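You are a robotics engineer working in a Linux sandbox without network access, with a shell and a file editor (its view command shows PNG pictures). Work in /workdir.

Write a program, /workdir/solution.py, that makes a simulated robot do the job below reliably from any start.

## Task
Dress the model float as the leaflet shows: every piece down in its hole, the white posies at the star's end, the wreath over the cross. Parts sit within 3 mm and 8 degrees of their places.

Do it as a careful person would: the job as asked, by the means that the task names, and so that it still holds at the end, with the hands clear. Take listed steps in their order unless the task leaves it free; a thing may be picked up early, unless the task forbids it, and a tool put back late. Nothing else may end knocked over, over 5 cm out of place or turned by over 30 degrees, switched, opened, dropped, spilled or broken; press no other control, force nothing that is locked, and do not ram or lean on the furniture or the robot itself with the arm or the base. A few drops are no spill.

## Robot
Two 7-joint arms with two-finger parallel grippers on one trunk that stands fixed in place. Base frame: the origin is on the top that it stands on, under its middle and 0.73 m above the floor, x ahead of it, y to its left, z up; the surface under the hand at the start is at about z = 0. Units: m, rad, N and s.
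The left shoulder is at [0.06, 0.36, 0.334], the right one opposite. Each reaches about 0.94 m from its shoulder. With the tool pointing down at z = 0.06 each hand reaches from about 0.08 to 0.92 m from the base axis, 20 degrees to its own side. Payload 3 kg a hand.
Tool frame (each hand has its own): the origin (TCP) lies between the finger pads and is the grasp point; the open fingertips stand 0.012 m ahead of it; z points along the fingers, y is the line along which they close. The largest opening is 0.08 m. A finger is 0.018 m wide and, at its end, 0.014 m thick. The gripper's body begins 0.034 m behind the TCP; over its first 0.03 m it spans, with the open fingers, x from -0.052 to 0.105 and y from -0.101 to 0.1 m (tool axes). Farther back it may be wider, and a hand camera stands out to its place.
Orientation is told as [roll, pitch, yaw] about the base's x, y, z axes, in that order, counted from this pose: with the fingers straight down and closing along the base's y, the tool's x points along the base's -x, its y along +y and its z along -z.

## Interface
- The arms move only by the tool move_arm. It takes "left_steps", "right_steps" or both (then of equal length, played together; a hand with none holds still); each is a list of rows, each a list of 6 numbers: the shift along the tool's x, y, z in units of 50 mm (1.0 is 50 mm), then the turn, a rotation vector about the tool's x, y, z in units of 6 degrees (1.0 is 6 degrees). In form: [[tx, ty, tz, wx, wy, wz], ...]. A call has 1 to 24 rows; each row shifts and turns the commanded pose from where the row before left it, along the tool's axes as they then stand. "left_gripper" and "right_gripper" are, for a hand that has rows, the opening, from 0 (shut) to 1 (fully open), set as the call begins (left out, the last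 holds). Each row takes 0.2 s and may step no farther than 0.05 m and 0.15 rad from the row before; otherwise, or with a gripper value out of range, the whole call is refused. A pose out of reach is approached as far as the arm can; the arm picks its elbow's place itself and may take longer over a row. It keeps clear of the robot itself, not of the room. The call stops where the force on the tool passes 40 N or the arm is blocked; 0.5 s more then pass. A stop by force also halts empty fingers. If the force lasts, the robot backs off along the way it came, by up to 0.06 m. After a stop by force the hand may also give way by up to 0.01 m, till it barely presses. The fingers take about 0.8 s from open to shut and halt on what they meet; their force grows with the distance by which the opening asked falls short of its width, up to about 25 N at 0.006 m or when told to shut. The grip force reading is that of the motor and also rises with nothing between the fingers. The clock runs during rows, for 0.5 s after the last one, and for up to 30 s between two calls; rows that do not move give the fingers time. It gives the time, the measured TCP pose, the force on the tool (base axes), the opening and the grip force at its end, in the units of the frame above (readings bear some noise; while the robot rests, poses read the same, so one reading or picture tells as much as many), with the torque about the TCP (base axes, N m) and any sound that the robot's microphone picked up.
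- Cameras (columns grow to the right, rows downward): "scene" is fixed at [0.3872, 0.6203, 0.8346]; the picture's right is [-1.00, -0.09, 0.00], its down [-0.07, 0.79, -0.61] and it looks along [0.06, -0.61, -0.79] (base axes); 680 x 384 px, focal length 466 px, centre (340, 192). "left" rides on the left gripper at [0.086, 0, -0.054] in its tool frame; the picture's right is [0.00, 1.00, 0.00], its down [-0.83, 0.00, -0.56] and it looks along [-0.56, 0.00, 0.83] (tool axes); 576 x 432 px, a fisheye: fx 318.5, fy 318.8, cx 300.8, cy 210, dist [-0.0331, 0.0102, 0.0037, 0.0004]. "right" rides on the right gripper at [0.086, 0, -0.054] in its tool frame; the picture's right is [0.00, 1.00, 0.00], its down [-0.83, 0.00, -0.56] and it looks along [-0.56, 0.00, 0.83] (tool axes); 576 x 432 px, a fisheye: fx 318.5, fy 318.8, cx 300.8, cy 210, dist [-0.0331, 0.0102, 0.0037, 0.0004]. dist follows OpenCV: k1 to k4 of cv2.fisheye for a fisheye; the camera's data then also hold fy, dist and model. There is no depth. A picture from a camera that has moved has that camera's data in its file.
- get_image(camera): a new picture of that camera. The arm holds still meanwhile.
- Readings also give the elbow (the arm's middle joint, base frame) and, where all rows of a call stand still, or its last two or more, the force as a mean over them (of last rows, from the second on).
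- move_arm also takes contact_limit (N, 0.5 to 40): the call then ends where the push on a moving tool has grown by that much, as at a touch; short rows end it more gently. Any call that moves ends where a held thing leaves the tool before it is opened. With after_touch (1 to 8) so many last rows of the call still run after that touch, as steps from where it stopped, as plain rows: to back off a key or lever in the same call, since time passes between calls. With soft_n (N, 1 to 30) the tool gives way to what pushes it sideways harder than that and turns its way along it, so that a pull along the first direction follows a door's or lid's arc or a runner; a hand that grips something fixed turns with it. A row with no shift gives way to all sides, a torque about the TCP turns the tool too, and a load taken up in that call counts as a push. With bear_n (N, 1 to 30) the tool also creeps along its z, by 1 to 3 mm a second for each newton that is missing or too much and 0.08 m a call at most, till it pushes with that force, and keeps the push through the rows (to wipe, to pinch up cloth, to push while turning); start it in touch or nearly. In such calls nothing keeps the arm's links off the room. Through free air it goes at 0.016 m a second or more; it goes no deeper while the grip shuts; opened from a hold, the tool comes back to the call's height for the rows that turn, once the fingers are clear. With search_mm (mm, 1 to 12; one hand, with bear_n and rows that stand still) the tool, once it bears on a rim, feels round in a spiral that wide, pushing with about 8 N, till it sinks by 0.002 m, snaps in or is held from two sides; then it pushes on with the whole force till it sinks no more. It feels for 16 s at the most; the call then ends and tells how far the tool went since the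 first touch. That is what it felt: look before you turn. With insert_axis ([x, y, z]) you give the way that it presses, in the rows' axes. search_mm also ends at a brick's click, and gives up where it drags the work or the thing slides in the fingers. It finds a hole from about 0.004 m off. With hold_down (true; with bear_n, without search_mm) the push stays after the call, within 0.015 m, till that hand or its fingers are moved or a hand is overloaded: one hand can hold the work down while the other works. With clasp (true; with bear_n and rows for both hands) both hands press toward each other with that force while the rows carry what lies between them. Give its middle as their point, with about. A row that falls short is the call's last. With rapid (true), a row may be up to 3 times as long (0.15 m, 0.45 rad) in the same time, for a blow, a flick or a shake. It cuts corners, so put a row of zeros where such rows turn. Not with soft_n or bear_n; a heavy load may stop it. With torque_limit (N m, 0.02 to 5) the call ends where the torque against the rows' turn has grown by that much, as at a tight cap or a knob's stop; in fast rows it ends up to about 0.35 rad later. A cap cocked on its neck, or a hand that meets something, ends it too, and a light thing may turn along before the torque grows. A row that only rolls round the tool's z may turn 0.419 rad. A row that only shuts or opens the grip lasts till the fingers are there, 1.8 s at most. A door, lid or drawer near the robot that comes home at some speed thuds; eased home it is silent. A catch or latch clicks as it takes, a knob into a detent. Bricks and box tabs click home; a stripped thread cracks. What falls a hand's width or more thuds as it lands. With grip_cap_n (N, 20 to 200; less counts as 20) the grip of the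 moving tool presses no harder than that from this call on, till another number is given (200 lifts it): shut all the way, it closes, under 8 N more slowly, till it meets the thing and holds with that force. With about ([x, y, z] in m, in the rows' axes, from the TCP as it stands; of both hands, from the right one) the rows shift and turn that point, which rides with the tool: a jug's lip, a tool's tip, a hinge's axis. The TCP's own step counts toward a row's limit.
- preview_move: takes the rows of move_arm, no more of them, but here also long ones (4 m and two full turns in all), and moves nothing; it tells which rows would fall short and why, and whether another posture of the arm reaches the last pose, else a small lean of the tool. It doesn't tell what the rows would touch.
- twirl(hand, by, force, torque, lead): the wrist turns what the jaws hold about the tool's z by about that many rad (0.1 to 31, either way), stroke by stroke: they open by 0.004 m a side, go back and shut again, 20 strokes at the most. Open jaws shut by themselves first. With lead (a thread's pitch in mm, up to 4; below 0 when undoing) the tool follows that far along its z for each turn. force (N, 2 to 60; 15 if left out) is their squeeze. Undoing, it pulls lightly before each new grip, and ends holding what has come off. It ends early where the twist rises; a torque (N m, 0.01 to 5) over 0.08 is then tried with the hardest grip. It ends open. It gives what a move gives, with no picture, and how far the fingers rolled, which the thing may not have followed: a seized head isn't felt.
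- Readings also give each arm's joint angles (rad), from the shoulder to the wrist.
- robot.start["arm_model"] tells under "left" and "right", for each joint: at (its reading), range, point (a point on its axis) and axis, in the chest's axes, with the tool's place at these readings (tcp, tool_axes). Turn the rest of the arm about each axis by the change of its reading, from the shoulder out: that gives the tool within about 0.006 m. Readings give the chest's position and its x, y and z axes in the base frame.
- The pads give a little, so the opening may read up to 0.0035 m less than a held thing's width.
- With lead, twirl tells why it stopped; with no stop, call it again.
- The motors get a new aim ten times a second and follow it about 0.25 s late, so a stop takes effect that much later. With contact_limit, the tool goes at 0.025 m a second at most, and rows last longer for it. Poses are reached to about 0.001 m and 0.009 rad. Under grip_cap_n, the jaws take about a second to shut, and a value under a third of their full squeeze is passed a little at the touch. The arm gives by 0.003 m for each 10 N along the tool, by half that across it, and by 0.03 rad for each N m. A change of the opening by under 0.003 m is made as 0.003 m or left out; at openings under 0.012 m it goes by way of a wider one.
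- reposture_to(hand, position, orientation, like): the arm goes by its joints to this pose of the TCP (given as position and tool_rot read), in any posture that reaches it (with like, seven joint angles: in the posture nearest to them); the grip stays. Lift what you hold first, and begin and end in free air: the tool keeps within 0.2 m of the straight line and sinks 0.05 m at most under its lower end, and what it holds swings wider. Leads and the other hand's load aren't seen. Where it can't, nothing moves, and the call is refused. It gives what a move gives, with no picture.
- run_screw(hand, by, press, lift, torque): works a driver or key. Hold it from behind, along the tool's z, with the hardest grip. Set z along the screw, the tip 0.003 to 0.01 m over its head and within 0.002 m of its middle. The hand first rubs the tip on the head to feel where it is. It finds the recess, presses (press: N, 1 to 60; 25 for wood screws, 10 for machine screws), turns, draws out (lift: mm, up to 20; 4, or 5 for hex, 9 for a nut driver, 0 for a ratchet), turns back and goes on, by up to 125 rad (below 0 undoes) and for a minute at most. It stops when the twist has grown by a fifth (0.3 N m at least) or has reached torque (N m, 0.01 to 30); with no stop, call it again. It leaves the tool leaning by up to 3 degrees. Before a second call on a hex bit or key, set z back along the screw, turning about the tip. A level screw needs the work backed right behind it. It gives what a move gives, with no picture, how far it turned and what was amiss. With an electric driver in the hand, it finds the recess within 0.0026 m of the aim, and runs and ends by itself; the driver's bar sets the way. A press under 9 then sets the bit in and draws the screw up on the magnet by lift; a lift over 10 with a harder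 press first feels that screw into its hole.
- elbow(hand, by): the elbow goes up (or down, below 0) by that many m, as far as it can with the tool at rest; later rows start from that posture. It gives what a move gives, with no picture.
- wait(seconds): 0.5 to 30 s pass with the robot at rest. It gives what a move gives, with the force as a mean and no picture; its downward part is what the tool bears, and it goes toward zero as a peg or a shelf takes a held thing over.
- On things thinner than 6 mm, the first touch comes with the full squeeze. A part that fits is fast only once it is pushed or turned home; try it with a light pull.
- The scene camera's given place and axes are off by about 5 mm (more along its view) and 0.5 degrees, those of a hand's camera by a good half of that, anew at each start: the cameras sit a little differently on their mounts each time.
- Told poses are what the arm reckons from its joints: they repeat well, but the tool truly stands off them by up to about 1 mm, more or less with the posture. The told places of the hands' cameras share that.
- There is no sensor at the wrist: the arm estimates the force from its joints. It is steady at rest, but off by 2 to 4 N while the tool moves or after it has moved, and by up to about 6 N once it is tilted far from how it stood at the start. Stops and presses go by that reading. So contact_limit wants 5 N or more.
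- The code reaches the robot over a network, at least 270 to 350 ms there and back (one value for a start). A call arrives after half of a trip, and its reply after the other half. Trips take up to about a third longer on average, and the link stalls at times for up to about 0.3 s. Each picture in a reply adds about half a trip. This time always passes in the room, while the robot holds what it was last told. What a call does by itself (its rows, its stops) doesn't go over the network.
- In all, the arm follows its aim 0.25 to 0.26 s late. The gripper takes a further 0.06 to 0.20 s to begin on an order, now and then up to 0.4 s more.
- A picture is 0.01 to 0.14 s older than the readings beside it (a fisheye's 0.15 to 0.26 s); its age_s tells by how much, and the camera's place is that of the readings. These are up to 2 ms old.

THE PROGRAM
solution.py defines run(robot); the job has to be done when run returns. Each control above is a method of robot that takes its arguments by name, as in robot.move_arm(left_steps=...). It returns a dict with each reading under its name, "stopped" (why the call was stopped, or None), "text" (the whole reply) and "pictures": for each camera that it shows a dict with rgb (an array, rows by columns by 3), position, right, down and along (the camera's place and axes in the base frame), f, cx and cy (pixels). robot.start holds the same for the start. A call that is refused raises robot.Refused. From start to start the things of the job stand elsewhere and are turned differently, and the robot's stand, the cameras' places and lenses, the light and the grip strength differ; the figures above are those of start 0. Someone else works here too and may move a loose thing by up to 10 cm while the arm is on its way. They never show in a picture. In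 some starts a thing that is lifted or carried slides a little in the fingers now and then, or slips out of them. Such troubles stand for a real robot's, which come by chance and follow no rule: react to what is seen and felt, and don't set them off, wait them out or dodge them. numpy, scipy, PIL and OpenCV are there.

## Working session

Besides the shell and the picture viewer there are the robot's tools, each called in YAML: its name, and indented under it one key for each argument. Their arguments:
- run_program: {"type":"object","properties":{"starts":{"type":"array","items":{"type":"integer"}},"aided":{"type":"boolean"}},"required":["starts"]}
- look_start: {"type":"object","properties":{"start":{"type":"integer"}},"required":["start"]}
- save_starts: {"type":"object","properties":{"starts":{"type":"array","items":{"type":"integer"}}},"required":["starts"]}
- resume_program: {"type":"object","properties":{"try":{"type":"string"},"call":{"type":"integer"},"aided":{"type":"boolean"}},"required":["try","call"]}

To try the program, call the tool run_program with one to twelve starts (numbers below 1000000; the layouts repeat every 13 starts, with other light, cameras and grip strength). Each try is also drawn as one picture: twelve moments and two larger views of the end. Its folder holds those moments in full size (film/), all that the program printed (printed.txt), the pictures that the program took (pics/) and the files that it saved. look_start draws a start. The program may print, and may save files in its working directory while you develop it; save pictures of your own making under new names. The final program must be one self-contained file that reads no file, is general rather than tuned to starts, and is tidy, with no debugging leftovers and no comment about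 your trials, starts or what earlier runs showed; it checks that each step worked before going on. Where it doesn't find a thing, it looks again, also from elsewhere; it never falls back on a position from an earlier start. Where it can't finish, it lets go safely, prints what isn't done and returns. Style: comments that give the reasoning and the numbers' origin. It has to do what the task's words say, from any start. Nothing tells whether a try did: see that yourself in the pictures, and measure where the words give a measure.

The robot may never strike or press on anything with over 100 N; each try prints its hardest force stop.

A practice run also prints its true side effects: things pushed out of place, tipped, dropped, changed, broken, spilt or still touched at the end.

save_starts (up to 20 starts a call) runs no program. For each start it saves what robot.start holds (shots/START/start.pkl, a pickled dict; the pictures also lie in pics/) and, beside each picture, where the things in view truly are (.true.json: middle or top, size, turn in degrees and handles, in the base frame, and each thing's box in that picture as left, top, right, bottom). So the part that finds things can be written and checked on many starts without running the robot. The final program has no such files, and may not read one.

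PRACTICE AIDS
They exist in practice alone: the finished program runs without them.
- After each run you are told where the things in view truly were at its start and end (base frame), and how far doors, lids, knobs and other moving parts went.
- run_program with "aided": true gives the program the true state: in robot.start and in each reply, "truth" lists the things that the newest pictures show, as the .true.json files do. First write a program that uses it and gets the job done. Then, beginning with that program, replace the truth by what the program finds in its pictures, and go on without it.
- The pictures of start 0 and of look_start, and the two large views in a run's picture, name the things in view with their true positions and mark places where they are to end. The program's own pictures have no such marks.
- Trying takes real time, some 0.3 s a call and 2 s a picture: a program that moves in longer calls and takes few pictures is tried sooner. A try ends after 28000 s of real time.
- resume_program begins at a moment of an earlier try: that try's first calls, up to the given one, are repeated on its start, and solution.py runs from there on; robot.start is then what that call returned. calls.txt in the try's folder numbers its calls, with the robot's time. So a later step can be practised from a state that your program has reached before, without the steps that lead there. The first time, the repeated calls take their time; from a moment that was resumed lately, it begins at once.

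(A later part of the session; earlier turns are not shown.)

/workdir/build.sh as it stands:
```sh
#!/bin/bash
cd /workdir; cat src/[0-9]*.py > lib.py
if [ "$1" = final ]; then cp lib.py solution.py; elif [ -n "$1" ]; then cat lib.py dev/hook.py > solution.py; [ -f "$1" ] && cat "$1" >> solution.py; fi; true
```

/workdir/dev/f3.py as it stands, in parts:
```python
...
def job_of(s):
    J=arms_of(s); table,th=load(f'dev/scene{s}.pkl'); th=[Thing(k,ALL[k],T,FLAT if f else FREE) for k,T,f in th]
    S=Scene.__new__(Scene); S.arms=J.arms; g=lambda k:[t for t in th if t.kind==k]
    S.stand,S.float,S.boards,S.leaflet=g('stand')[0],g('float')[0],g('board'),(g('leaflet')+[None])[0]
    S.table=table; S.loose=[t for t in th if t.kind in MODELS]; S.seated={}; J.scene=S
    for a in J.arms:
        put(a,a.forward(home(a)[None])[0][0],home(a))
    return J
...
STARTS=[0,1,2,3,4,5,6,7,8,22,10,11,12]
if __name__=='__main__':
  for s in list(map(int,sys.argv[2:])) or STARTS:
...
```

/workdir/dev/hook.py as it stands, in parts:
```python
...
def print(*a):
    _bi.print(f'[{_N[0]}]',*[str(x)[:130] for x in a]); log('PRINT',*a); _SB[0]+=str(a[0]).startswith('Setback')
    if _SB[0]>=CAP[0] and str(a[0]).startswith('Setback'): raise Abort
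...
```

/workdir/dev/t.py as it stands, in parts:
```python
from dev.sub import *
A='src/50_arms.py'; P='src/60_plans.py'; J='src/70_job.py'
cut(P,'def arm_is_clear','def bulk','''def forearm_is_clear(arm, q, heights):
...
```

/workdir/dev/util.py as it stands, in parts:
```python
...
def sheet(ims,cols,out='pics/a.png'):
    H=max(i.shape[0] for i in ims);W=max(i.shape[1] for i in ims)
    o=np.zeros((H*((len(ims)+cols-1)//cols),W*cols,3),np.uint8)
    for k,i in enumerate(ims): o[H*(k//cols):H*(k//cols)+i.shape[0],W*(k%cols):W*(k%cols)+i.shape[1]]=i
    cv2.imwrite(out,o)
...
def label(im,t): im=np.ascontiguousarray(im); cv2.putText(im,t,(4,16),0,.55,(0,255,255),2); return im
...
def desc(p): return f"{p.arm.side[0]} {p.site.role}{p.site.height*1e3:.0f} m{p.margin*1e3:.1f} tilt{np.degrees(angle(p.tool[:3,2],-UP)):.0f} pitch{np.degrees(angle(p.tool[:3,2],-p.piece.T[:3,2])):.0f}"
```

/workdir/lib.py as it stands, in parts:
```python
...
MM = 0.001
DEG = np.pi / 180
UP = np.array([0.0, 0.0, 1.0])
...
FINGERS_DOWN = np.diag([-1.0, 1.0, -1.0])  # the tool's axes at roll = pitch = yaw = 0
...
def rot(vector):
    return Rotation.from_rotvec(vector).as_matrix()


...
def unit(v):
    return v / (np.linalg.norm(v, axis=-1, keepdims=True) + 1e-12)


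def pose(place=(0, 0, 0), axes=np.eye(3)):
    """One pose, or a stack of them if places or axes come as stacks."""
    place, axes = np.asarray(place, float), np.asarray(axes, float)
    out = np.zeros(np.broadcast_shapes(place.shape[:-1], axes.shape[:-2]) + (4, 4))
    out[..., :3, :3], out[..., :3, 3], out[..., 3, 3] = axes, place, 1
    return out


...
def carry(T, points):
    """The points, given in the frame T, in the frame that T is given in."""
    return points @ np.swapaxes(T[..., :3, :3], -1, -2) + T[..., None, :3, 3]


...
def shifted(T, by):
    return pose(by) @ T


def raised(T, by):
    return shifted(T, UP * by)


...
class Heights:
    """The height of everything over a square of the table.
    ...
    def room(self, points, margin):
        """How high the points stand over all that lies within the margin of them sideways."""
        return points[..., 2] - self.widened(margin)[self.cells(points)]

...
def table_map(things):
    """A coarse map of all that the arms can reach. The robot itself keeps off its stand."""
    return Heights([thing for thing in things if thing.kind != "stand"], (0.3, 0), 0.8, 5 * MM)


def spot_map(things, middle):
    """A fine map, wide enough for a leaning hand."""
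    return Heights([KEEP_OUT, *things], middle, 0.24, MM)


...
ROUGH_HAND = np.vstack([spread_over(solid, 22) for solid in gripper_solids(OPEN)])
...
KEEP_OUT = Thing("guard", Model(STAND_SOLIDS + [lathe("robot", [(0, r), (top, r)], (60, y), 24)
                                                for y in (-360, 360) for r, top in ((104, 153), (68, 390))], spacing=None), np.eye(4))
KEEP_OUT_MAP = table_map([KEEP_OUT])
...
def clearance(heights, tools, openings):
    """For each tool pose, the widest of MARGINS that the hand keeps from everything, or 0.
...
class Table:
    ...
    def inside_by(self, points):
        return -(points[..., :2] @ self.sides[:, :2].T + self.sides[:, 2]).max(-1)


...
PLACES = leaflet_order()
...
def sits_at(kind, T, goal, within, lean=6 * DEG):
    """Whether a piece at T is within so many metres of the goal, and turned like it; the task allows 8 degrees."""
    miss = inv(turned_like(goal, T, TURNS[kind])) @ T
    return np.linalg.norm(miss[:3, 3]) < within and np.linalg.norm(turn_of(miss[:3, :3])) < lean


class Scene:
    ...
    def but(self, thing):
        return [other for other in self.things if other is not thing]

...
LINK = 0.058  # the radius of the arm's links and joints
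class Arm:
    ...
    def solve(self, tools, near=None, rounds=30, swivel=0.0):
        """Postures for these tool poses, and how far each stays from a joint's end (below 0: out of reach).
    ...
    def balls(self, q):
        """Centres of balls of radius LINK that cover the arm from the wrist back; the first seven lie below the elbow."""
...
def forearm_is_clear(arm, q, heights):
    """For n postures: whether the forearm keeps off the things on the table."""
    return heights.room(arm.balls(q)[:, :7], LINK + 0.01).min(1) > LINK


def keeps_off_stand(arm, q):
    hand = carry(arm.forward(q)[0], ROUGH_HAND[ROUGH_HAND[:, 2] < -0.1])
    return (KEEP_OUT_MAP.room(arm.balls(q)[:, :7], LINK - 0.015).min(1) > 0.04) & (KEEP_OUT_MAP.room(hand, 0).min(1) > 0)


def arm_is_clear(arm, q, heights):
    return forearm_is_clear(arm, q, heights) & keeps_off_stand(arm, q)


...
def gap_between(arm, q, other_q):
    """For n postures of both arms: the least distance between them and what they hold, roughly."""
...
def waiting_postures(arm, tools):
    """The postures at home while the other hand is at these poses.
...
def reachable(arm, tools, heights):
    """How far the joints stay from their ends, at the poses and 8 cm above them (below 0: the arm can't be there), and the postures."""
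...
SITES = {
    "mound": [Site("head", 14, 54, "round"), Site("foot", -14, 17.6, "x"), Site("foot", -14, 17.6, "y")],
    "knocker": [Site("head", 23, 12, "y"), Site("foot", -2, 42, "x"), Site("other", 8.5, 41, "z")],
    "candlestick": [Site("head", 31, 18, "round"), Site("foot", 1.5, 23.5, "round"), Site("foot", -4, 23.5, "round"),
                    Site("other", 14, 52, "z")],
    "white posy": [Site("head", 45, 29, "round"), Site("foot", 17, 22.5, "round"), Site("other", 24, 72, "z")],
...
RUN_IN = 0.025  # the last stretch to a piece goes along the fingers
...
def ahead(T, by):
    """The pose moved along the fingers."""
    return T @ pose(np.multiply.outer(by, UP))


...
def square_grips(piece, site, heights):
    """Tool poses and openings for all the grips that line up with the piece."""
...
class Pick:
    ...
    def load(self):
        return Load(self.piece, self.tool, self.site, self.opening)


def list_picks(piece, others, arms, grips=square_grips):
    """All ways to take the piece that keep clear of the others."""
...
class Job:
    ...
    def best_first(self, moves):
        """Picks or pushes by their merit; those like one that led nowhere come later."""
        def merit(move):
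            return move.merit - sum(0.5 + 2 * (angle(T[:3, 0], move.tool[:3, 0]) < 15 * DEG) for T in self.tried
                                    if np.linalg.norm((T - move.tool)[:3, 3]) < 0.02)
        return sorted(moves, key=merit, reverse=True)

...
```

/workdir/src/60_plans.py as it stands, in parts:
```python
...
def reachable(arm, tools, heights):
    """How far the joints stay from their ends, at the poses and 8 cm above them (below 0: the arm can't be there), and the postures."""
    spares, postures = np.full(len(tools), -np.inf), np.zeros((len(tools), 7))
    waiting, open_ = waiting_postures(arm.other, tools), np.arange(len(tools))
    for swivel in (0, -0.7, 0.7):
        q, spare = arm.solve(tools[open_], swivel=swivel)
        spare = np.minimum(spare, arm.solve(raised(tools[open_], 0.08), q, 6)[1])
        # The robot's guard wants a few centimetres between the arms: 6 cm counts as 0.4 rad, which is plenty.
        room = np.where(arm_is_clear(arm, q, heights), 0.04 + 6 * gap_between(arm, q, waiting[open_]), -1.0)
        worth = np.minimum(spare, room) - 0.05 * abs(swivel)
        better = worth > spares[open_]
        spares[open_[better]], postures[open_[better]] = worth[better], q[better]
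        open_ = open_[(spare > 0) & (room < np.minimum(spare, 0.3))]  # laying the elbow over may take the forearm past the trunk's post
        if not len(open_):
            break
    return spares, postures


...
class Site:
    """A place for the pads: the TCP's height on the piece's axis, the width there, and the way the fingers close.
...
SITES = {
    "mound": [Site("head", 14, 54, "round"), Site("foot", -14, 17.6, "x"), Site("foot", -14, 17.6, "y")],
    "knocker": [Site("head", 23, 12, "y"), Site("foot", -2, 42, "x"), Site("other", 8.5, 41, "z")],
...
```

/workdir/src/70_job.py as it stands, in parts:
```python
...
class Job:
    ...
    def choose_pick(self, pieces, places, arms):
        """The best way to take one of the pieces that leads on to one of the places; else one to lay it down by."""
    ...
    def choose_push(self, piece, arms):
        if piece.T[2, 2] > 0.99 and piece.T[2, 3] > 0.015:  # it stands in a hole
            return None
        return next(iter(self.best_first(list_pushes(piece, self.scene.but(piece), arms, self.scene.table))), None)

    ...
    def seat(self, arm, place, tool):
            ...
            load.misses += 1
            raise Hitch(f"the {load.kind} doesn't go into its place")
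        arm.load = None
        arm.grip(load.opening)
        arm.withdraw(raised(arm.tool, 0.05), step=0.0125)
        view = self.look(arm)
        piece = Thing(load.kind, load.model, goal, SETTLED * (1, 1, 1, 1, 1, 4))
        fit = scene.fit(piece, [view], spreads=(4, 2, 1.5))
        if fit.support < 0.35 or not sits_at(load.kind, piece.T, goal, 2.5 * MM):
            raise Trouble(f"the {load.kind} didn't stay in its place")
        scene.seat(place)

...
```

```bash
cd /workdir && export OMP_NUM_THREADS=1 OPENBLAS_NUM_THREADS=1 && python - <<'E'
import sys; sys.path.insert(0,'/workdir')
from dev.sub import *
sub('src/70_job.py',"not sits_at(load.kind, piece.T, goal, 2.5 * MM):","not sits_at(load.kind, piece.T, goal, 3 * MM):")
E
./build.sh; cat dev/f3.py | head -30; ls /tmp/found* /tmp/prep* | tr '\n' ' '; cat > dev/map.py <<'E'
from dev.f3 import *
def topmap(J,title='',marks=()):
    S=J.scene; H=Heights([KEEP_OUT,*S.things],(0.17,0.2),0.3,1.25*MM); g=np.clip(H.map*1e3,0,200)
    im=cv2.applyColorMap((np.sqrt(g/200)*255).astype(np.uint8),cv2.COLORMAP_TURBO)
    xy=np.stack(np.meshgrid(*[np.arange(len(g))]*2,indexing='ij'),-1)*H.cell+H.corner
    im[(S.table.inside_by(xy)<0)&(g==0)]=200
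    im=np.ascontiguousarray(im[::-1,::-1]); n=len(g)
    px=lambda p:(int(n-1-(p[1]-H.corner[1])/H.cell),int(n-1-(p[0]-H.corner[0])/H.cell))
    for a,b in marks: cv2.arrowedLine(im,px(a),px(b),(255,255,255),1,tipLength=.2)
    for x in (0,.1,.2,.3): cv2.putText(im,'%d'%(x*1e3),(0,px((x,0))[1]),0,.4,(255,255,255))
    for y in (0,.1,.2,.3): cv2.putText(im,'%d'%(y*1e3),(px((0,y))[0]-10,n-4),0,.4,(255,255,255))
    return label(im,title)
if __name__=='__main__':
    ims=[]
    for s in map(int,sys.argv[1:]):
        J=job_of(s); marks=[]
        for p in J.scene.loose:
            if p.T[2,2]<.99 or p.T[2,3]<.015:
                pk=J.choose_pick([p],[q for q in PLACES if q.kind==p.kind],J.arms); mv=pk or J.choose_push(p,J.arms)
                print(s,p.kind,(p.centre*1e3).round(),desc(pk) if pk else ('push',mv.arm.side,(mv.stroke*1e3).round()) if mv else None)
                if mv and not pk: marks.append((p.centre,p.centre+mv.stroke))
        ims.append(topmap(J,str(s),marks))
    sheet(ims,3)
E
python -m dev.map 2 8 22 10 11 12
```

```text
# rebuild scenes offline from the saved surveys: python -m dev.f3 v|q starts
from dev.util import *
import sys
def arms_of(s):
    r=Rb(); r.start=load(f'shots/{s}/start.pkl'); J=Job(r); return J
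def report(s,S,verbose=True):
    TR=[t for t in truth(s) if t['name'] in KIND]; used=set(); out=[]
    for p in S.loose:
        d=[np.linalg.norm(p.centre-t['centre']) for t in TR]; k=int(np.argmin(d)); t=TR[k]
        tilt=np.degrees(angle(p.T[:3,2],UP))
        if d[k]<.02: used.add(k); e=(p.centre-t['centre'])*1e3; bad=KIND[t['name']]!=p.kind or np.abs(e).max()>3 or abs(tilt-t['tilt'])>8; x=f"{'**' if bad else ''} {KIND[t['name']]} {e.round(1)} tilt{t['tilt']}"
        else: x='(no truth)'; bad=tilt>8
        if verbose or bad or p.slack is FREE: print('  %-12s'%p.kind,(p.centre*1e3).round(),'tilt %.0f'%tilt,'FREE' if p.slack is FREE else '','%.2f'%p.support,x)
    print(s,'missing',{k:S.missing(k) for k in MODELS if S.missing(k)},'unmatched truth',[(t['name'],t['centre']) for k,t in enumerate(TR) if k not in used],'lowest',np.sort([p.support for p in S.loose])[:3])
def build(s):
    J=arms_of(s); VV={}
    for a in J.arms:
        VV[a]=[mkview(f,a.side,a.mount) for f in sorted(glob.glob(f'{SURV[s]}/{a.side[0]}[0-5].pkl'))]
        a.white[:]=table_colour(VV[a])
        for v in VV[a]: v.white=a.white
    V=[v for a in J.arms for v in VV[a]]; S=Scene(V,J.arms)
    for a in J.arms[::-1]: calibrate(S.float,VV[a],a.mount)
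    S.take_stock(V,None); return S,V
def save(s,S):
    pickle.dump((S.table,[(t.kind,t.T,t.slack is FLAT) for t in S.things]),open(f'dev/scene{s}.pkl','wb'))
def job_of(s):
    J=arms_of(s); table,th=load(f'dev/scene{s}.pkl'); th=[Thing(k,ALL[k],T,FLAT if f else FREE) for k,T,f in th]
    S=Scene.__new__(Scene); S.arms=J.arms; g=lambda k:[t for t in th if t.kind==k]
    S.stand,S.float,S.boards,S.leaflet=g('stand')[0],g('float')[0],g('board'),(g('leaflet')+[None])[0]
    S.table=table; S.loose=[t for t in th if t.kind in MODELS]; S.seated={}; J.scene=S
/tmp/found0.pkl /tmp/found1.pkl /tmp/found10.pkl /tmp/found11.pkl /tmp/found12.pkl /tmp/found2.pkl /tmp/found22.pkl /tmp/found3.pkl /tmp/found4.pkl /tmp/found5.pkl /tmp/found6.pkl /tmp/found7.pkl /tmp/found8.pkl /tmp/prep0.pkl /tmp/prep1.pkl /tmp/prep10.pkl /tmp/prep11.pkl /tmp/prep12.pkl /tmp/prep2.pkl /tmp/prep22.pkl /tmp/prep3.pkl /tmp/prep4.pkl /tmp/prep5.pkl /tmp/prep6.pkl /tmp/prep7.pkl /tmp/prep8.pkl 2 white posy [ 684. -295.   12.] r foot17 m9.0 tilt20 pitch105
2 pink posy [ 658. -346.   12.] r other24 m9.0 tilt6 pitch90
2 lantern [113. 218.  13.] r head50 m4.5 tilt32 pitch122
2 candlestick [ 736. -223.   26.] r head31 m9.0 tilt0 pitch0
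2 candlestick [151. 276.  11.] r foot2 m2.0 tilt22 pitch115
2 candlestick [ 765. -188.   26.] r head31 m9.0 tilt0 pitch0
2 knocker [690.  -5.   9.] r foot-2 m9.0 tilt7 pitch90
8 mound [ 55. 168.  22.] ('push', 'right', array([-34., -22.,   0.]))
8 white posy [ 748. -219.   12.] r head45 m2.0 tilt4 pitch82
8 candlestick [ 729. -236.   26.] r head31 m9.0 tilt0 pitch0
8 candlestick [ 683. -257.   26.] r head31 m9.0 tilt0 pitch0
8 pink posy [ 652. -295.   20.] r foot17 m4.5 tilt20 pitch90
8 knocker [555. -54.   9.] r foot-2 m2.0 tilt23 pitch120
22 lantern [120. 205.  12.] ('push', 'right', array([-77., -46.,   0.]))
22 candlestick [131. 263.  11.] None
22 candlestick [ 654. -308.   26.] r head31 m9.0 tilt0 pitch0
22 candlestick [ 730. -255.   11.] r foot-4 m4.5 tilt12 pitch105
10 lantern [127. 221.  13.] ('push', 'right', array([-77., -47.,   0.]))
10 pink posy [ 676. -269.   12.] r other24 m6.0 tilt6 pitch90
10 lantern [ 460. -163.   51.] r head50 m2.0 tilt10 pitch30
10 candlestick [ 757. -201.   26.] r head31 m9.0 tilt0 pitch0
10 white posy [ 793. -168.   12.] r foot17 m6.0 tilt6 pitch90
10 candlestick [ 557. -388.   26.] r head31 m9.0 tilt0 pitch0
10 knocker [753. -60.   9.] r foot-2 m9.0 tilt7 pitch90
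11 pink posy [339. 323.  12.] l head45 m9.0 tilt35 pitch50
11 candlestick [145. 264.  11.] None
11 candlestick [ 650. -310.   26.] r head31 m9.0 tilt0 pitch0
11 candlestick [ 609. -354.   26.] r head31 m9.0 tilt0 pitch0
11 knocker [708. -35.   9.] r foot-2 m4.5 tilt5 pitch92
12 lantern [121. 203.  13.] None
12 white posy [ 659. -298.   12.] r foot17 m2.0 tilt13 pitch73
12 white posy [352. 314.  12.] l head45 m9.0 tilt35 pitch50
12 pink posy [ 651. -384.   12.] r head45 m9.0 tilt35 pitch50
12 knocker [743. -84.   9.] r foot-2 m4.5 tilt2 pitch99
12 candlestick [ 57. 184.  11.] r head31 m4.5 tilt1 pitch94
12 candlestick [ 732. -248.   26.] r head31 m9.0 tilt0 pitch0
12 candlestick [171. 293.  11.] r foot2 m4.5 tilt18 pitch111
```

View /workdir/pics/a.png

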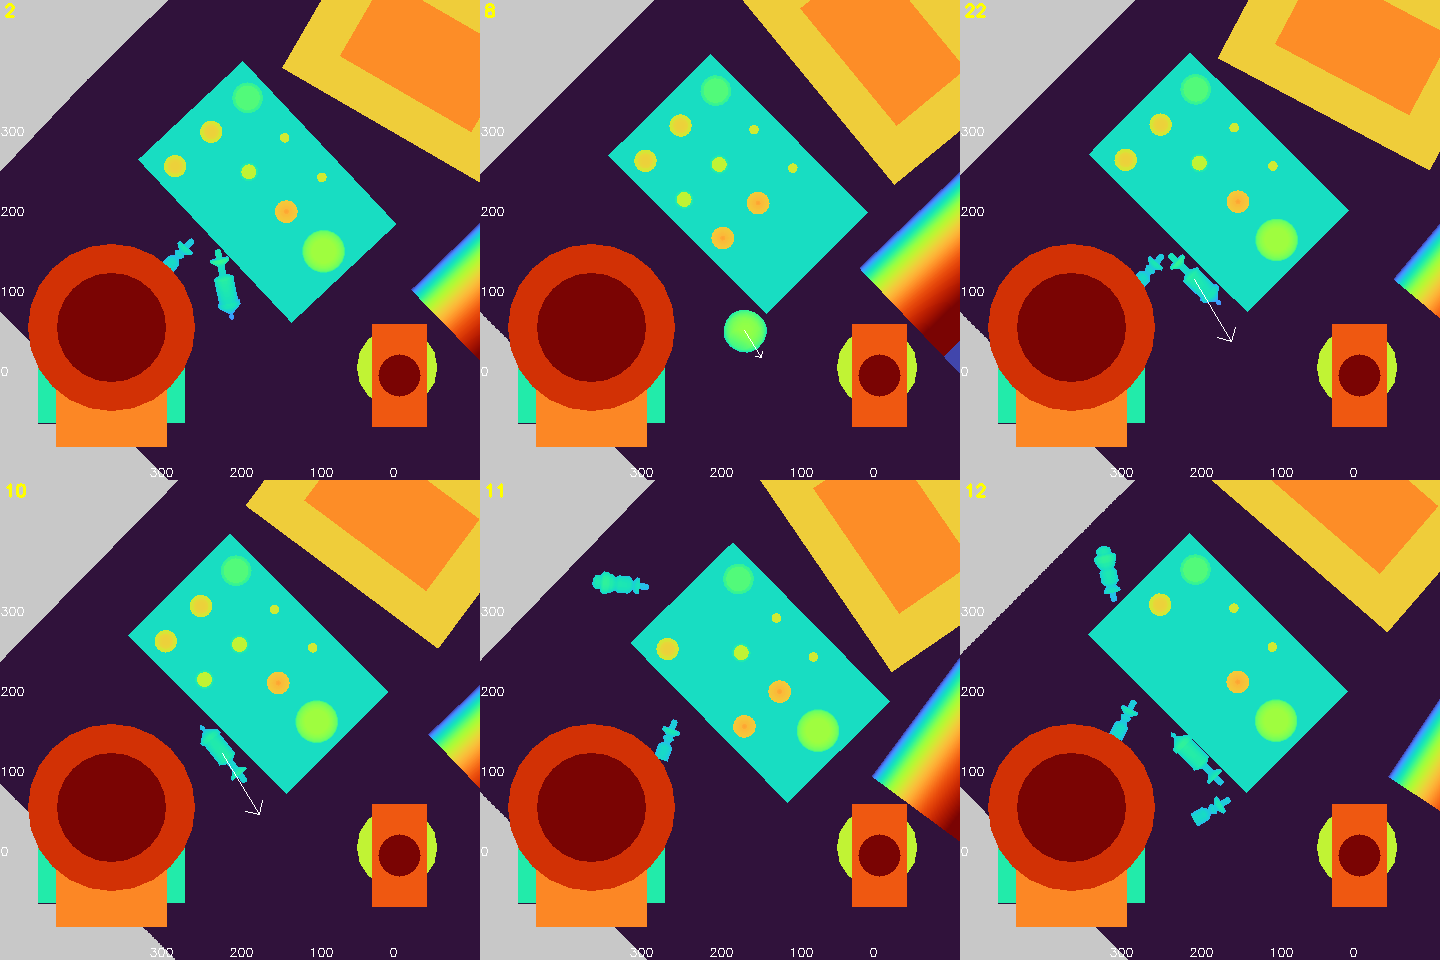

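```bash
cd /workdir && export OMP_NUM_THREADS=1 OPENBLAS_NUM_THREADS=1 && python - <<'E'
import sys; sys.path.insert(0,'/workdir')
from dev.sub import *
sub('src/60_plans.py','''    "mound": [Site("head", 14, 54, "round"), Site("foot", -14, 17.6, "x"), Site("foot", -14, 17.6, "y")],''',
'''    "mound": [Site("head", 14, 54, "round"), Site("head", 21.5, 53, "round"), Site("foot", -14, 17.6, "x"), Site("foot", -14, 17.6, "y")],''')
E
./build.sh; (timeout 500 python -m dev.sim 8 22 > /tmp/a.txt 2>&1 &  timeout 500 python -m dev.sim 12 10 > /tmp/b.txt 2>&1; wait); cat /tmp/a.txt /tmp/b.txt | cut -c1-150
```

```text
start 8
   handover knocker right
   handover pink posy right
The float is dressed.
8 robot t 1030 calls 348 repostures 101 cpu 93
start 22
   handover candlestick right
Setback: seen from near by, the candlestick can't be got at.
   LAID/PUSHED lantern [ 530. -440.    0.] tilt 88
Setback: seen from near by, the candlestick can't be got at.
   LAID/PUSHED lantern [ 42. 160.   0.] tilt 88
   handover candlestick right
Setback: the lantern can't be got at.
Setback: seen from near by, the lantern can't be got at.
Setback: seen from near by, the lantern can't be got at.
Setback: the lantern can't be got at.
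Setback: the lantern can't be got at.
Setback: the lantern can't be got at.
Setback: the lantern can't be got at.
Setback: the lantern can't be got at.
Setback: seen from near by, the lantern can't be got at.
Setback: the lantern can't be got at.
Setback: the lantern can't be got at.
Setback: the lantern can't be got at.
Setback: the lantern can't be got at.
   handover lantern right
The float is dressed.
22 robot t 1642 calls 556 repostures 238 cpu 220
start 12
   handover knocker right
   handover candlestick right
   LAID/PUSHED candlestick [ 470. -480.    0.] tilt 94
   handover candlestick right
   LAID/PUSHED lantern [ 44. 157.   0.] tilt 88
   handover lantern right
The float is dressed.
12 robot t 1205 calls 426 repostures 136 cpu 108
start 10
   handover knocker right
   handover white posy right
   LAID/PUSHED pink posy [ 530. -440.    0.] tilt 85
   handover pink posy right
   GAP 0.008 right [157. 189. 119.]
   LAID/PUSHED lantern [ 51. 174.   0.] tilt 88
   handover lantern right
The float is dressed.
10 robot t 1195 calls 418 repostures 140 cpu 96
```

```bash
cd /workdir && export OMP_NUM_THREADS=1 OPENBLAS_NUM_THREADS=1 && cat > dev/t26.py <<'E'
from dev.f3 import *
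J=job_of(22); S=J.scene; wide=table_map(S.fixtures)
xs=np.arange(.30,-.05,-.03); ys=np.arange(.42,.05,-.03)
for arm in J.arms:
    print(arm.side,'  y:',(ys*1e3).round())
    for x in xs:
        row=[]
        for y in ys:
            tools=pose((x,y,.015),rot(np.outer(np.arange(12)*30*DEG,UP))@FINGERS_DOWN)
            sp=reachable(arm,tools,wide)[0]; ok=(sp>.12)&(KEEP_OUT_MAP.room(carry(tools,ROUGH_HAND),0).min(1)>0); row.append(ok.sum())
        print('%4.0f'%(x*1e3),' '.join('%3d'%r for r in row))
p=[p for p in S.loose if p.kind=='lantern' and p.T[2,2]<.5][0]
S.loose=[q for q in S.loose if q is p or q.kind not in('candlestick','mound')]
T0=p.T
for d in np.arange(0,.11,.01):
    p.T=shifted(T0,unit(np.array([-77,-46,0.]))*d); t=time.process_time(); pk=list_picks(p,S.but(p),J.arms); t=time.process_time()-t
    print((p.centre*1e3).round(),len(pk),'%.2fs'%t,[desc(k) for k in J.best_first(pk)[:1]],[desc(k) for k in J.best_first(pk) if k.site.role=='foot'][:1])
E
python -m dev.t26
```

```text
left   y: [420. 390. 360. 330. 300. 270. 240. 210. 180. 150. 120.  90.  60.]
 300   0   0   0   0   0   0   0   0   0   0  11  11  10
 270   0   0   0   0   0   0   0   0   0   0   0  10  10
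 240   0   0   0   0   0   0   0   0   0   0   0   0  10
 210   0   0   0   0   0   0   0   0   0   0   0   0   0
 180   0   0   0   0   0   0   0   0   0   0   0   0   0
 150   0   0   0   0   0   0   0   0   0   0   0   0   0
 120   0   0   0   0   0   0   0   0   0   0   0   0   0
  90   0   0   0   0   0   0   0   0   0   0   0   0   0
  60   0   0   0   0   0   0   0   0   0   0   0   0   0
  30   0   0   0   0   0   0   0   0   0   0   0   0   0
   0   0   0   0   0   0   0   0   0   0   0   0   0   0
 -30   0   0   0   0   0   0   0   0   0   0   0   0   0
right   y: [420. 390. 360. 330. 300. 270. 240. 210. 180. 150. 120.  90.  60.]
 300   0  11  11  11  11  11  11  11  11  11  10  10  10
 270   0   9  10  10  11  11  11  11  11  11  11  11  10
 240   0   0   3   4   5   5  10  11  11  11  11  11  11
 210   0   0   0   0   2   3   6  10  11  11  11  11  11
 180   0   0   0   0   0   0   2   6  10  11  11  11  11
 150   0   0   0   0   0   0   0   3   5  10  10   9   8
 120   0   0   0   0   0   0   0   2   5  10   9   6   4
  90   0   0   0   0   0   0   0   0   4   0   0   0   0
  60   0   0   0   0   0   0   0   0   0   0   0   0   0
  30   0   0   0   0   0   0   0   0   0   0   0   0   0
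   0   0   0   0   0   0   0   0   0   0   0   0   0   0
 -30   0   0   0   0   0   0   0   0   0   0   0   0   0
[120. 205.  12.] 0 0.52s [] []
[111. 200.  12.] 0 0.50s [] []
[103. 195.  12.] 0 0.61s [] []
[ 94. 190.  12.] 0 0.61s [] []
[ 86. 185.  12.] 0 0.60s [] []
[ 77. 180.  12.] 0 0.56s [] []
[ 68. 175.  12.] 0 0.55s [] []
[ 60. 169.  12.] 4 0.72s ['r foot23 m4.5 tilt24 pitch75'] ['r foot23 m4.5 tilt24 pitch75']
[ 51. 164.  12.] 5 0.78s ['r foot23 m6.0 tilt9 pitch105'] ['r foot23 m6.0 tilt9 pitch105']
[ 43. 159.  12.] 5 0.74s ['r foot2 m9.0 tilt24 pitch75'] ['r foot2 m9.0 tilt24 pitch75']
[ 34. 154.  12.] 4 0.72s ['r foot2 m9.0 tilt15 pitch105'] ['r foot2 m9.0 tilt15 pitch105']
```

```bash
cd /workdir && export OMP_NUM_THREADS=1 OPENBLAS_NUM_THREADS=1 && cat > dev/t27.py <<'E'
from dev.f3 import *
J=job_of(22); S=J.scene; arm=J.arms[1]
p=[p for p in S.loose if p.kind=='lantern' and p.T[2,2]<.5][0]
S.loose=[q for q in S.loose if q is p or q.kind not in('candlestick','mound')]
p.T=shifted(p.T,np.array([-77,-46,0.])*MM); print(p.T[:3,2])
others=S.but(p); without=spot_map(others,p.centre); wide=table_map(others)
for site in SITES['lantern']:
    tools,op=square_grips(p,site,without); m=np.minimum(clearance(without,tools,op),clearance(without,ahead(tools,-RUN_IN),op)); g=(m>=2*MM)&(tools[:,2,2]<-np.cos(51*DEG))
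    tools=tools[g]; print(site.role,site.height,len(g),g.sum())
    W=waiting_postures(arm.other,tools)
    for sw in (0,-.7,.7,-1.2,1.2):
        q,sp=arm.solve(tools,swivel=sw); sp2=arm.solve(raised(tools,.08),q,6)[1]
        print('  sw',sw,'solve',(sp>.12).sum(),'up',((sp>.12)&(sp2>.12)).sum(),'forearm',((sp>.12)&forearm_is_clear(arm,q,wide)).sum(),'stand',((sp>.12)&keeps_off_stand(arm,q)).sum(),'gap',((sp>.12)&(gap_between(arm,q,W)>.02)).sum(),'all',((sp>.12)&(sp2>.12)&arm_is_clear(arm,q,wide)&(gap_between(arm,q,W)>.02)).sum(), 'q3',np.median(q[:,2]).round(2), 'post gap',np.sort(np.linalg.norm(arm.balls(q)[:,:,:2],axis=2).min(1)-LINK-.026)[::-1][[0,len(q)//4,len(q)//2]]*1e3 if len(q) else '')
E
python -m dev.t27; grep -h PREVIEW runs/01[3-6]*/log.txt | cut -c1-260 | sed 's/^ *\[[0-9]*\] //' | awk 'NR%4==0' | head -12
```

```text
[-0.69 -0.71 -0.15]
head 0.05 0 0
PREVIEW right hand would fall short: row 1, 2, 3, 4, 5 (row 1: the arm would meet the other arm; short by 0.036 m and 0.0 rad; another posture of the arm reaches the last pose)
PREVIEW left hand would fall short: row 1, 2, 3, 4, 5, 6, 7, 8, 9 (row 1: the arm would meet the robot's body; short by 0.016 m and 0.052 rad; another posture of the arm reaches the last pose)
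PREVIEW left hand would fall short: row 4, 5, 6, 7, 8, 9, 10, 11 (row 4: the arm would meet the robot's body; short by 0.008 m and 0.035 rad; another posture of the arm reaches the last pose)
PREVIEW right hand would fall short: row 1, 2, 3, 4, 5, 6 (row 1: the arm would meet the other arm; short by 0.038 m and 0.0 rad; another posture of the arm reaches the last pose)
PREVIEW right hand would fall short: row 1, 2, 3, 4, 5, 6 (row 1: the arm would meet the other arm; short by 0.038 m and 0.0 rad; another posture of the arm reaches the last pose)
PREVIEW right hand would fall short: row 1, 2, 3, 4, 5, 6 (row 1: the arm would meet the other arm; short by 0.038 m and 0.0 rad; another posture of the arm reaches the last pose)
PREVIEW right hand would fall short: row 1, 2, 3, 4, 5, 6 (row 1: the arm would meet the other arm; short by 0.038 m and 0.0 rad; another posture of the arm reaches the last pose)
PREVIEW right hand would fall short: row 1, 2, 3, 4, 5, 6 (row 1: the arm would meet the other arm; short by 0.038 m and 0.0 rad; another posture of the arm reaches the last pose)
PREVIEW right hand would fall short: row 1, 2, 3, 4, 5, 6, 7, 8, 9 (row 1: the arm would meet the other arm; short by 0.038 m and 0.0 rad; another posture of the arm reaches the last pose)
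PREVIEW right hand would fall short: row 1, 2, 3, 4, 5, 6, 7, 8 (row 1: the arm would meet the other arm; short by 0.038 m and 0.0 rad; another posture of the arm reaches the last pose)
PREVIEW right hand would fall short: row 1, 2, 3, 4, 5, 6 (row 1: the arm would meet the other arm; short by 0.038 m and 0.0 rad; another posture of the arm reaches the last pose)
PREVIEW right hand would fall short: row 1, 2, 3, 4, 5, 6, 7 (row 1: the arm would meet the other arm; short by 0.04 m and 0.0 rad; another posture of the arm reaches the last pose)Traceback (most recent call last):
  File "<frozen runpy>", line 203, in _run_module_as_main
  File "<frozen runpy>", line 88, in _run_code
  File "/workdir/dev/t27.py", line 13, in <module>
    print('  sw',sw,'solve',(sp>.12).sum(),'up',((sp>.12)&(sp2>.12)).sum(),'forearm',((sp>.12)&forearm_is_clear(arm,q,wide)).sum(),'stand',((sp>.12)&keeps_off_stand(arm,q)).sum(),'gap',((sp>.12)&(gap_between(arm,q,W)>.02)).sum(),'all',((sp>.12)&(sp2>.12)&arm_is_clear(arm,q,wide)&(gap_between(arm,q,W)>.02)).sum(), 'q3',np.median(q[:,2]).round(2), 'post gap',np.sort(np.linalg.norm(arm.balls(q)[:,:,:2],axis=2).min(1)-LINK-.026)[::-1][[0,len(q)//4,len(q)//2]]*1e3 if len(q) else '')
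                                                                                                                                                                                                    ~~~~~~~~~~~^^^^^^^^^
  File "/workdir/lib.py", line 1352, in gap_between
    if np.linalg.norm((own - hand)[:, :3, 3], axis=1).min() < 0.4:
       ~~~~~~~~~~~~~~~~~~~~~~~~~~~~~~~~~~~~~~~~~~~~~~~~~~^^
    return umr_minimum(a, axis, None, out, keepdims, initial, where)
ValueError: zero-size array to reduction operation minimum which has no identity
```

```bash
cd /workdir && export OMP_NUM_THREADS=1 OPENBLAS_NUM_THREADS=1 && sed -i 's/^    W=waiting_postures/    if not len(tools): continue\n    W=waiting_postures/' dev/t27.py && python -m dev.t27
```

```text
[-0.69 -0.71 -0.15]
head 0.05 0 0
foot 0.023 32 13
  sw 0 solve 13 up 13 forearm 13 stand 0 gap 13 all 0 q3 -0.05 post gap [-19.74 -22.52 -60.42]
  sw -0.7 solve 13 up 13 forearm 13 stand 0 gap 13 all 0 q3 -0.21 post gap [-36.44 -47.83 -68.4 ]
  sw 0.7 solve 12 up 12 forearm 12 stand 1 gap 12 all 1 q3 0.41 post gap [ -8.01 -17.24 -22.8 ]
  sw -1.2 solve 13 up 13 forearm 13 stand 0 gap 13 all 0 q3 -0.35 post gap [-47.41 -50.99 -68.45]
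  sw 1.2 solve 12 up 12 forearm 12 stand 7 gap 12 all 7 q3 0.59 post gap [ -0.64  -8.91 -12.66]
foot 0.0015 59 17
  sw 0 solve 17 up 17 forearm 17 stand 1 gap 17 all 1 q3 -0.09 post gap [  0.68 -47.37 -52.41]
  sw -0.7 solve 17 up 16 forearm 17 stand 0 gap 17 all 0 q3 -0.39 post gap [-14.99 -44.62 -55.38]
  sw 0.7 solve 15 up 15 forearm 15 stand 3 gap 15 all 3 q3 0.35 post gap [ 20.85  -7.86 -25.78]
  sw -1.2 solve 17 up 16 forearm 17 stand 0 gap 17 all 0 q3 -0.46 post gap [-21.74 -39.88 -62.37]
  sw 1.2 solve 15 up 15 forearm 15 stand 9 gap 15 all 9 q3 0.59 post gap [16.32 -3.72 -9.97]
```

```bash
cd /workdir && export OMP_NUM_THREADS=1 OPENBLAS_NUM_THREADS=1 && python - <<'E'
import sys; sys.path.insert(0,'/workdir')
from dev.sub import *
f='src/60_plans.py'
sub(f,"for swivel in (0, -0.7, 0.7):","for swivel in (0, -0.7, 0.7, 1.6):")
sub(f,'''        # The robot's guard wants a few centimetres between the arms: 6 cm counts as 0.4 rad, which is plenty.
        room = np.where(arm_is_clear(arm, q, heights), 0.04 + 6 * gap_between(arm, q, waiting[open_]), -1.0)
''','''        # The robot's guard wants a few centimetres between the arms: 6 cm counts as 0.4 rad, which is plenty.
        gap = np.minimum(gap_between(arm, q, waiting[open_]), np.linalg.norm(arm.balls(q)[..., :2], axis=2).min(1) - LINK + 0.015)
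        room = np.where(arm_is_clear(arm, q, heights), 0.04 + 6 * gap, -1.0)
''')
E
./build.sh; python -m dev.t26 | tail -7; (timeout 500 python -m dev.sim 22 > /tmp/a.txt 2>&1 &  timeout 500 python -m dev.sim 12 11 > /tmp/b.txt 2>&1; wait); cat /tmp/a.txt /tmp/b.txt | cut -c1-150
```

```text
[ 86. 185.  12.] 0 0.51s [] []
[ 77. 180.  12.] 0 0.57s [] []
[ 68. 175.  12.] 0 0.61s [] []
[ 60. 169.  12.] 6 0.84s ['r foot23 m4.5 tilt24 pitch75'] ['r foot23 m4.5 tilt24 pitch75']
[ 51. 164.  12.] 8 0.82s ['r foot23 m6.0 tilt9 pitch105'] ['r foot23 m6.0 tilt9 pitch105']
[ 43. 159.  12.] 10 0.86s ['r foot23 m6.0 tilt12 pitch90'] ['r foot23 m6.0 tilt12 pitch90']
[ 34. 154.  12.] 10 0.86s ['r foot23 m9.0 tilt11 pitch105'] ['r foot23 m9.0 tilt11 pitch105']
start 22
   handover candlestick right
   LAID/PUSHED lantern [ 43. 160.   0.] tilt 88
   handover candlestick right
   handover candlestick right
   handover lantern right
The float is dressed.
22 robot t 1126 calls 400 repostures 126 cpu 137
start 12
   handover knocker right
   handover candlestick right
   LAID/PUSHED candlestick [ 450. -500.    0.] tilt 94
   handover candlestick right
   LAID/PUSHED lantern [ 57. 138.   0.] tilt 88
The float is dressed.
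12 robot t 1162 calls 411 repostures 125 cpu 128
start 11
   handover knocker right
   handover candlestick right
The float is dressed.
11 robot t 1041 calls 364 repostures 106 cpu 101
```

```bash
cd /workdir && ./build.sh dev && df -h /workdir | tail -1
```

```text
/dev/vda        252G  7.0G   75G   9% /
```

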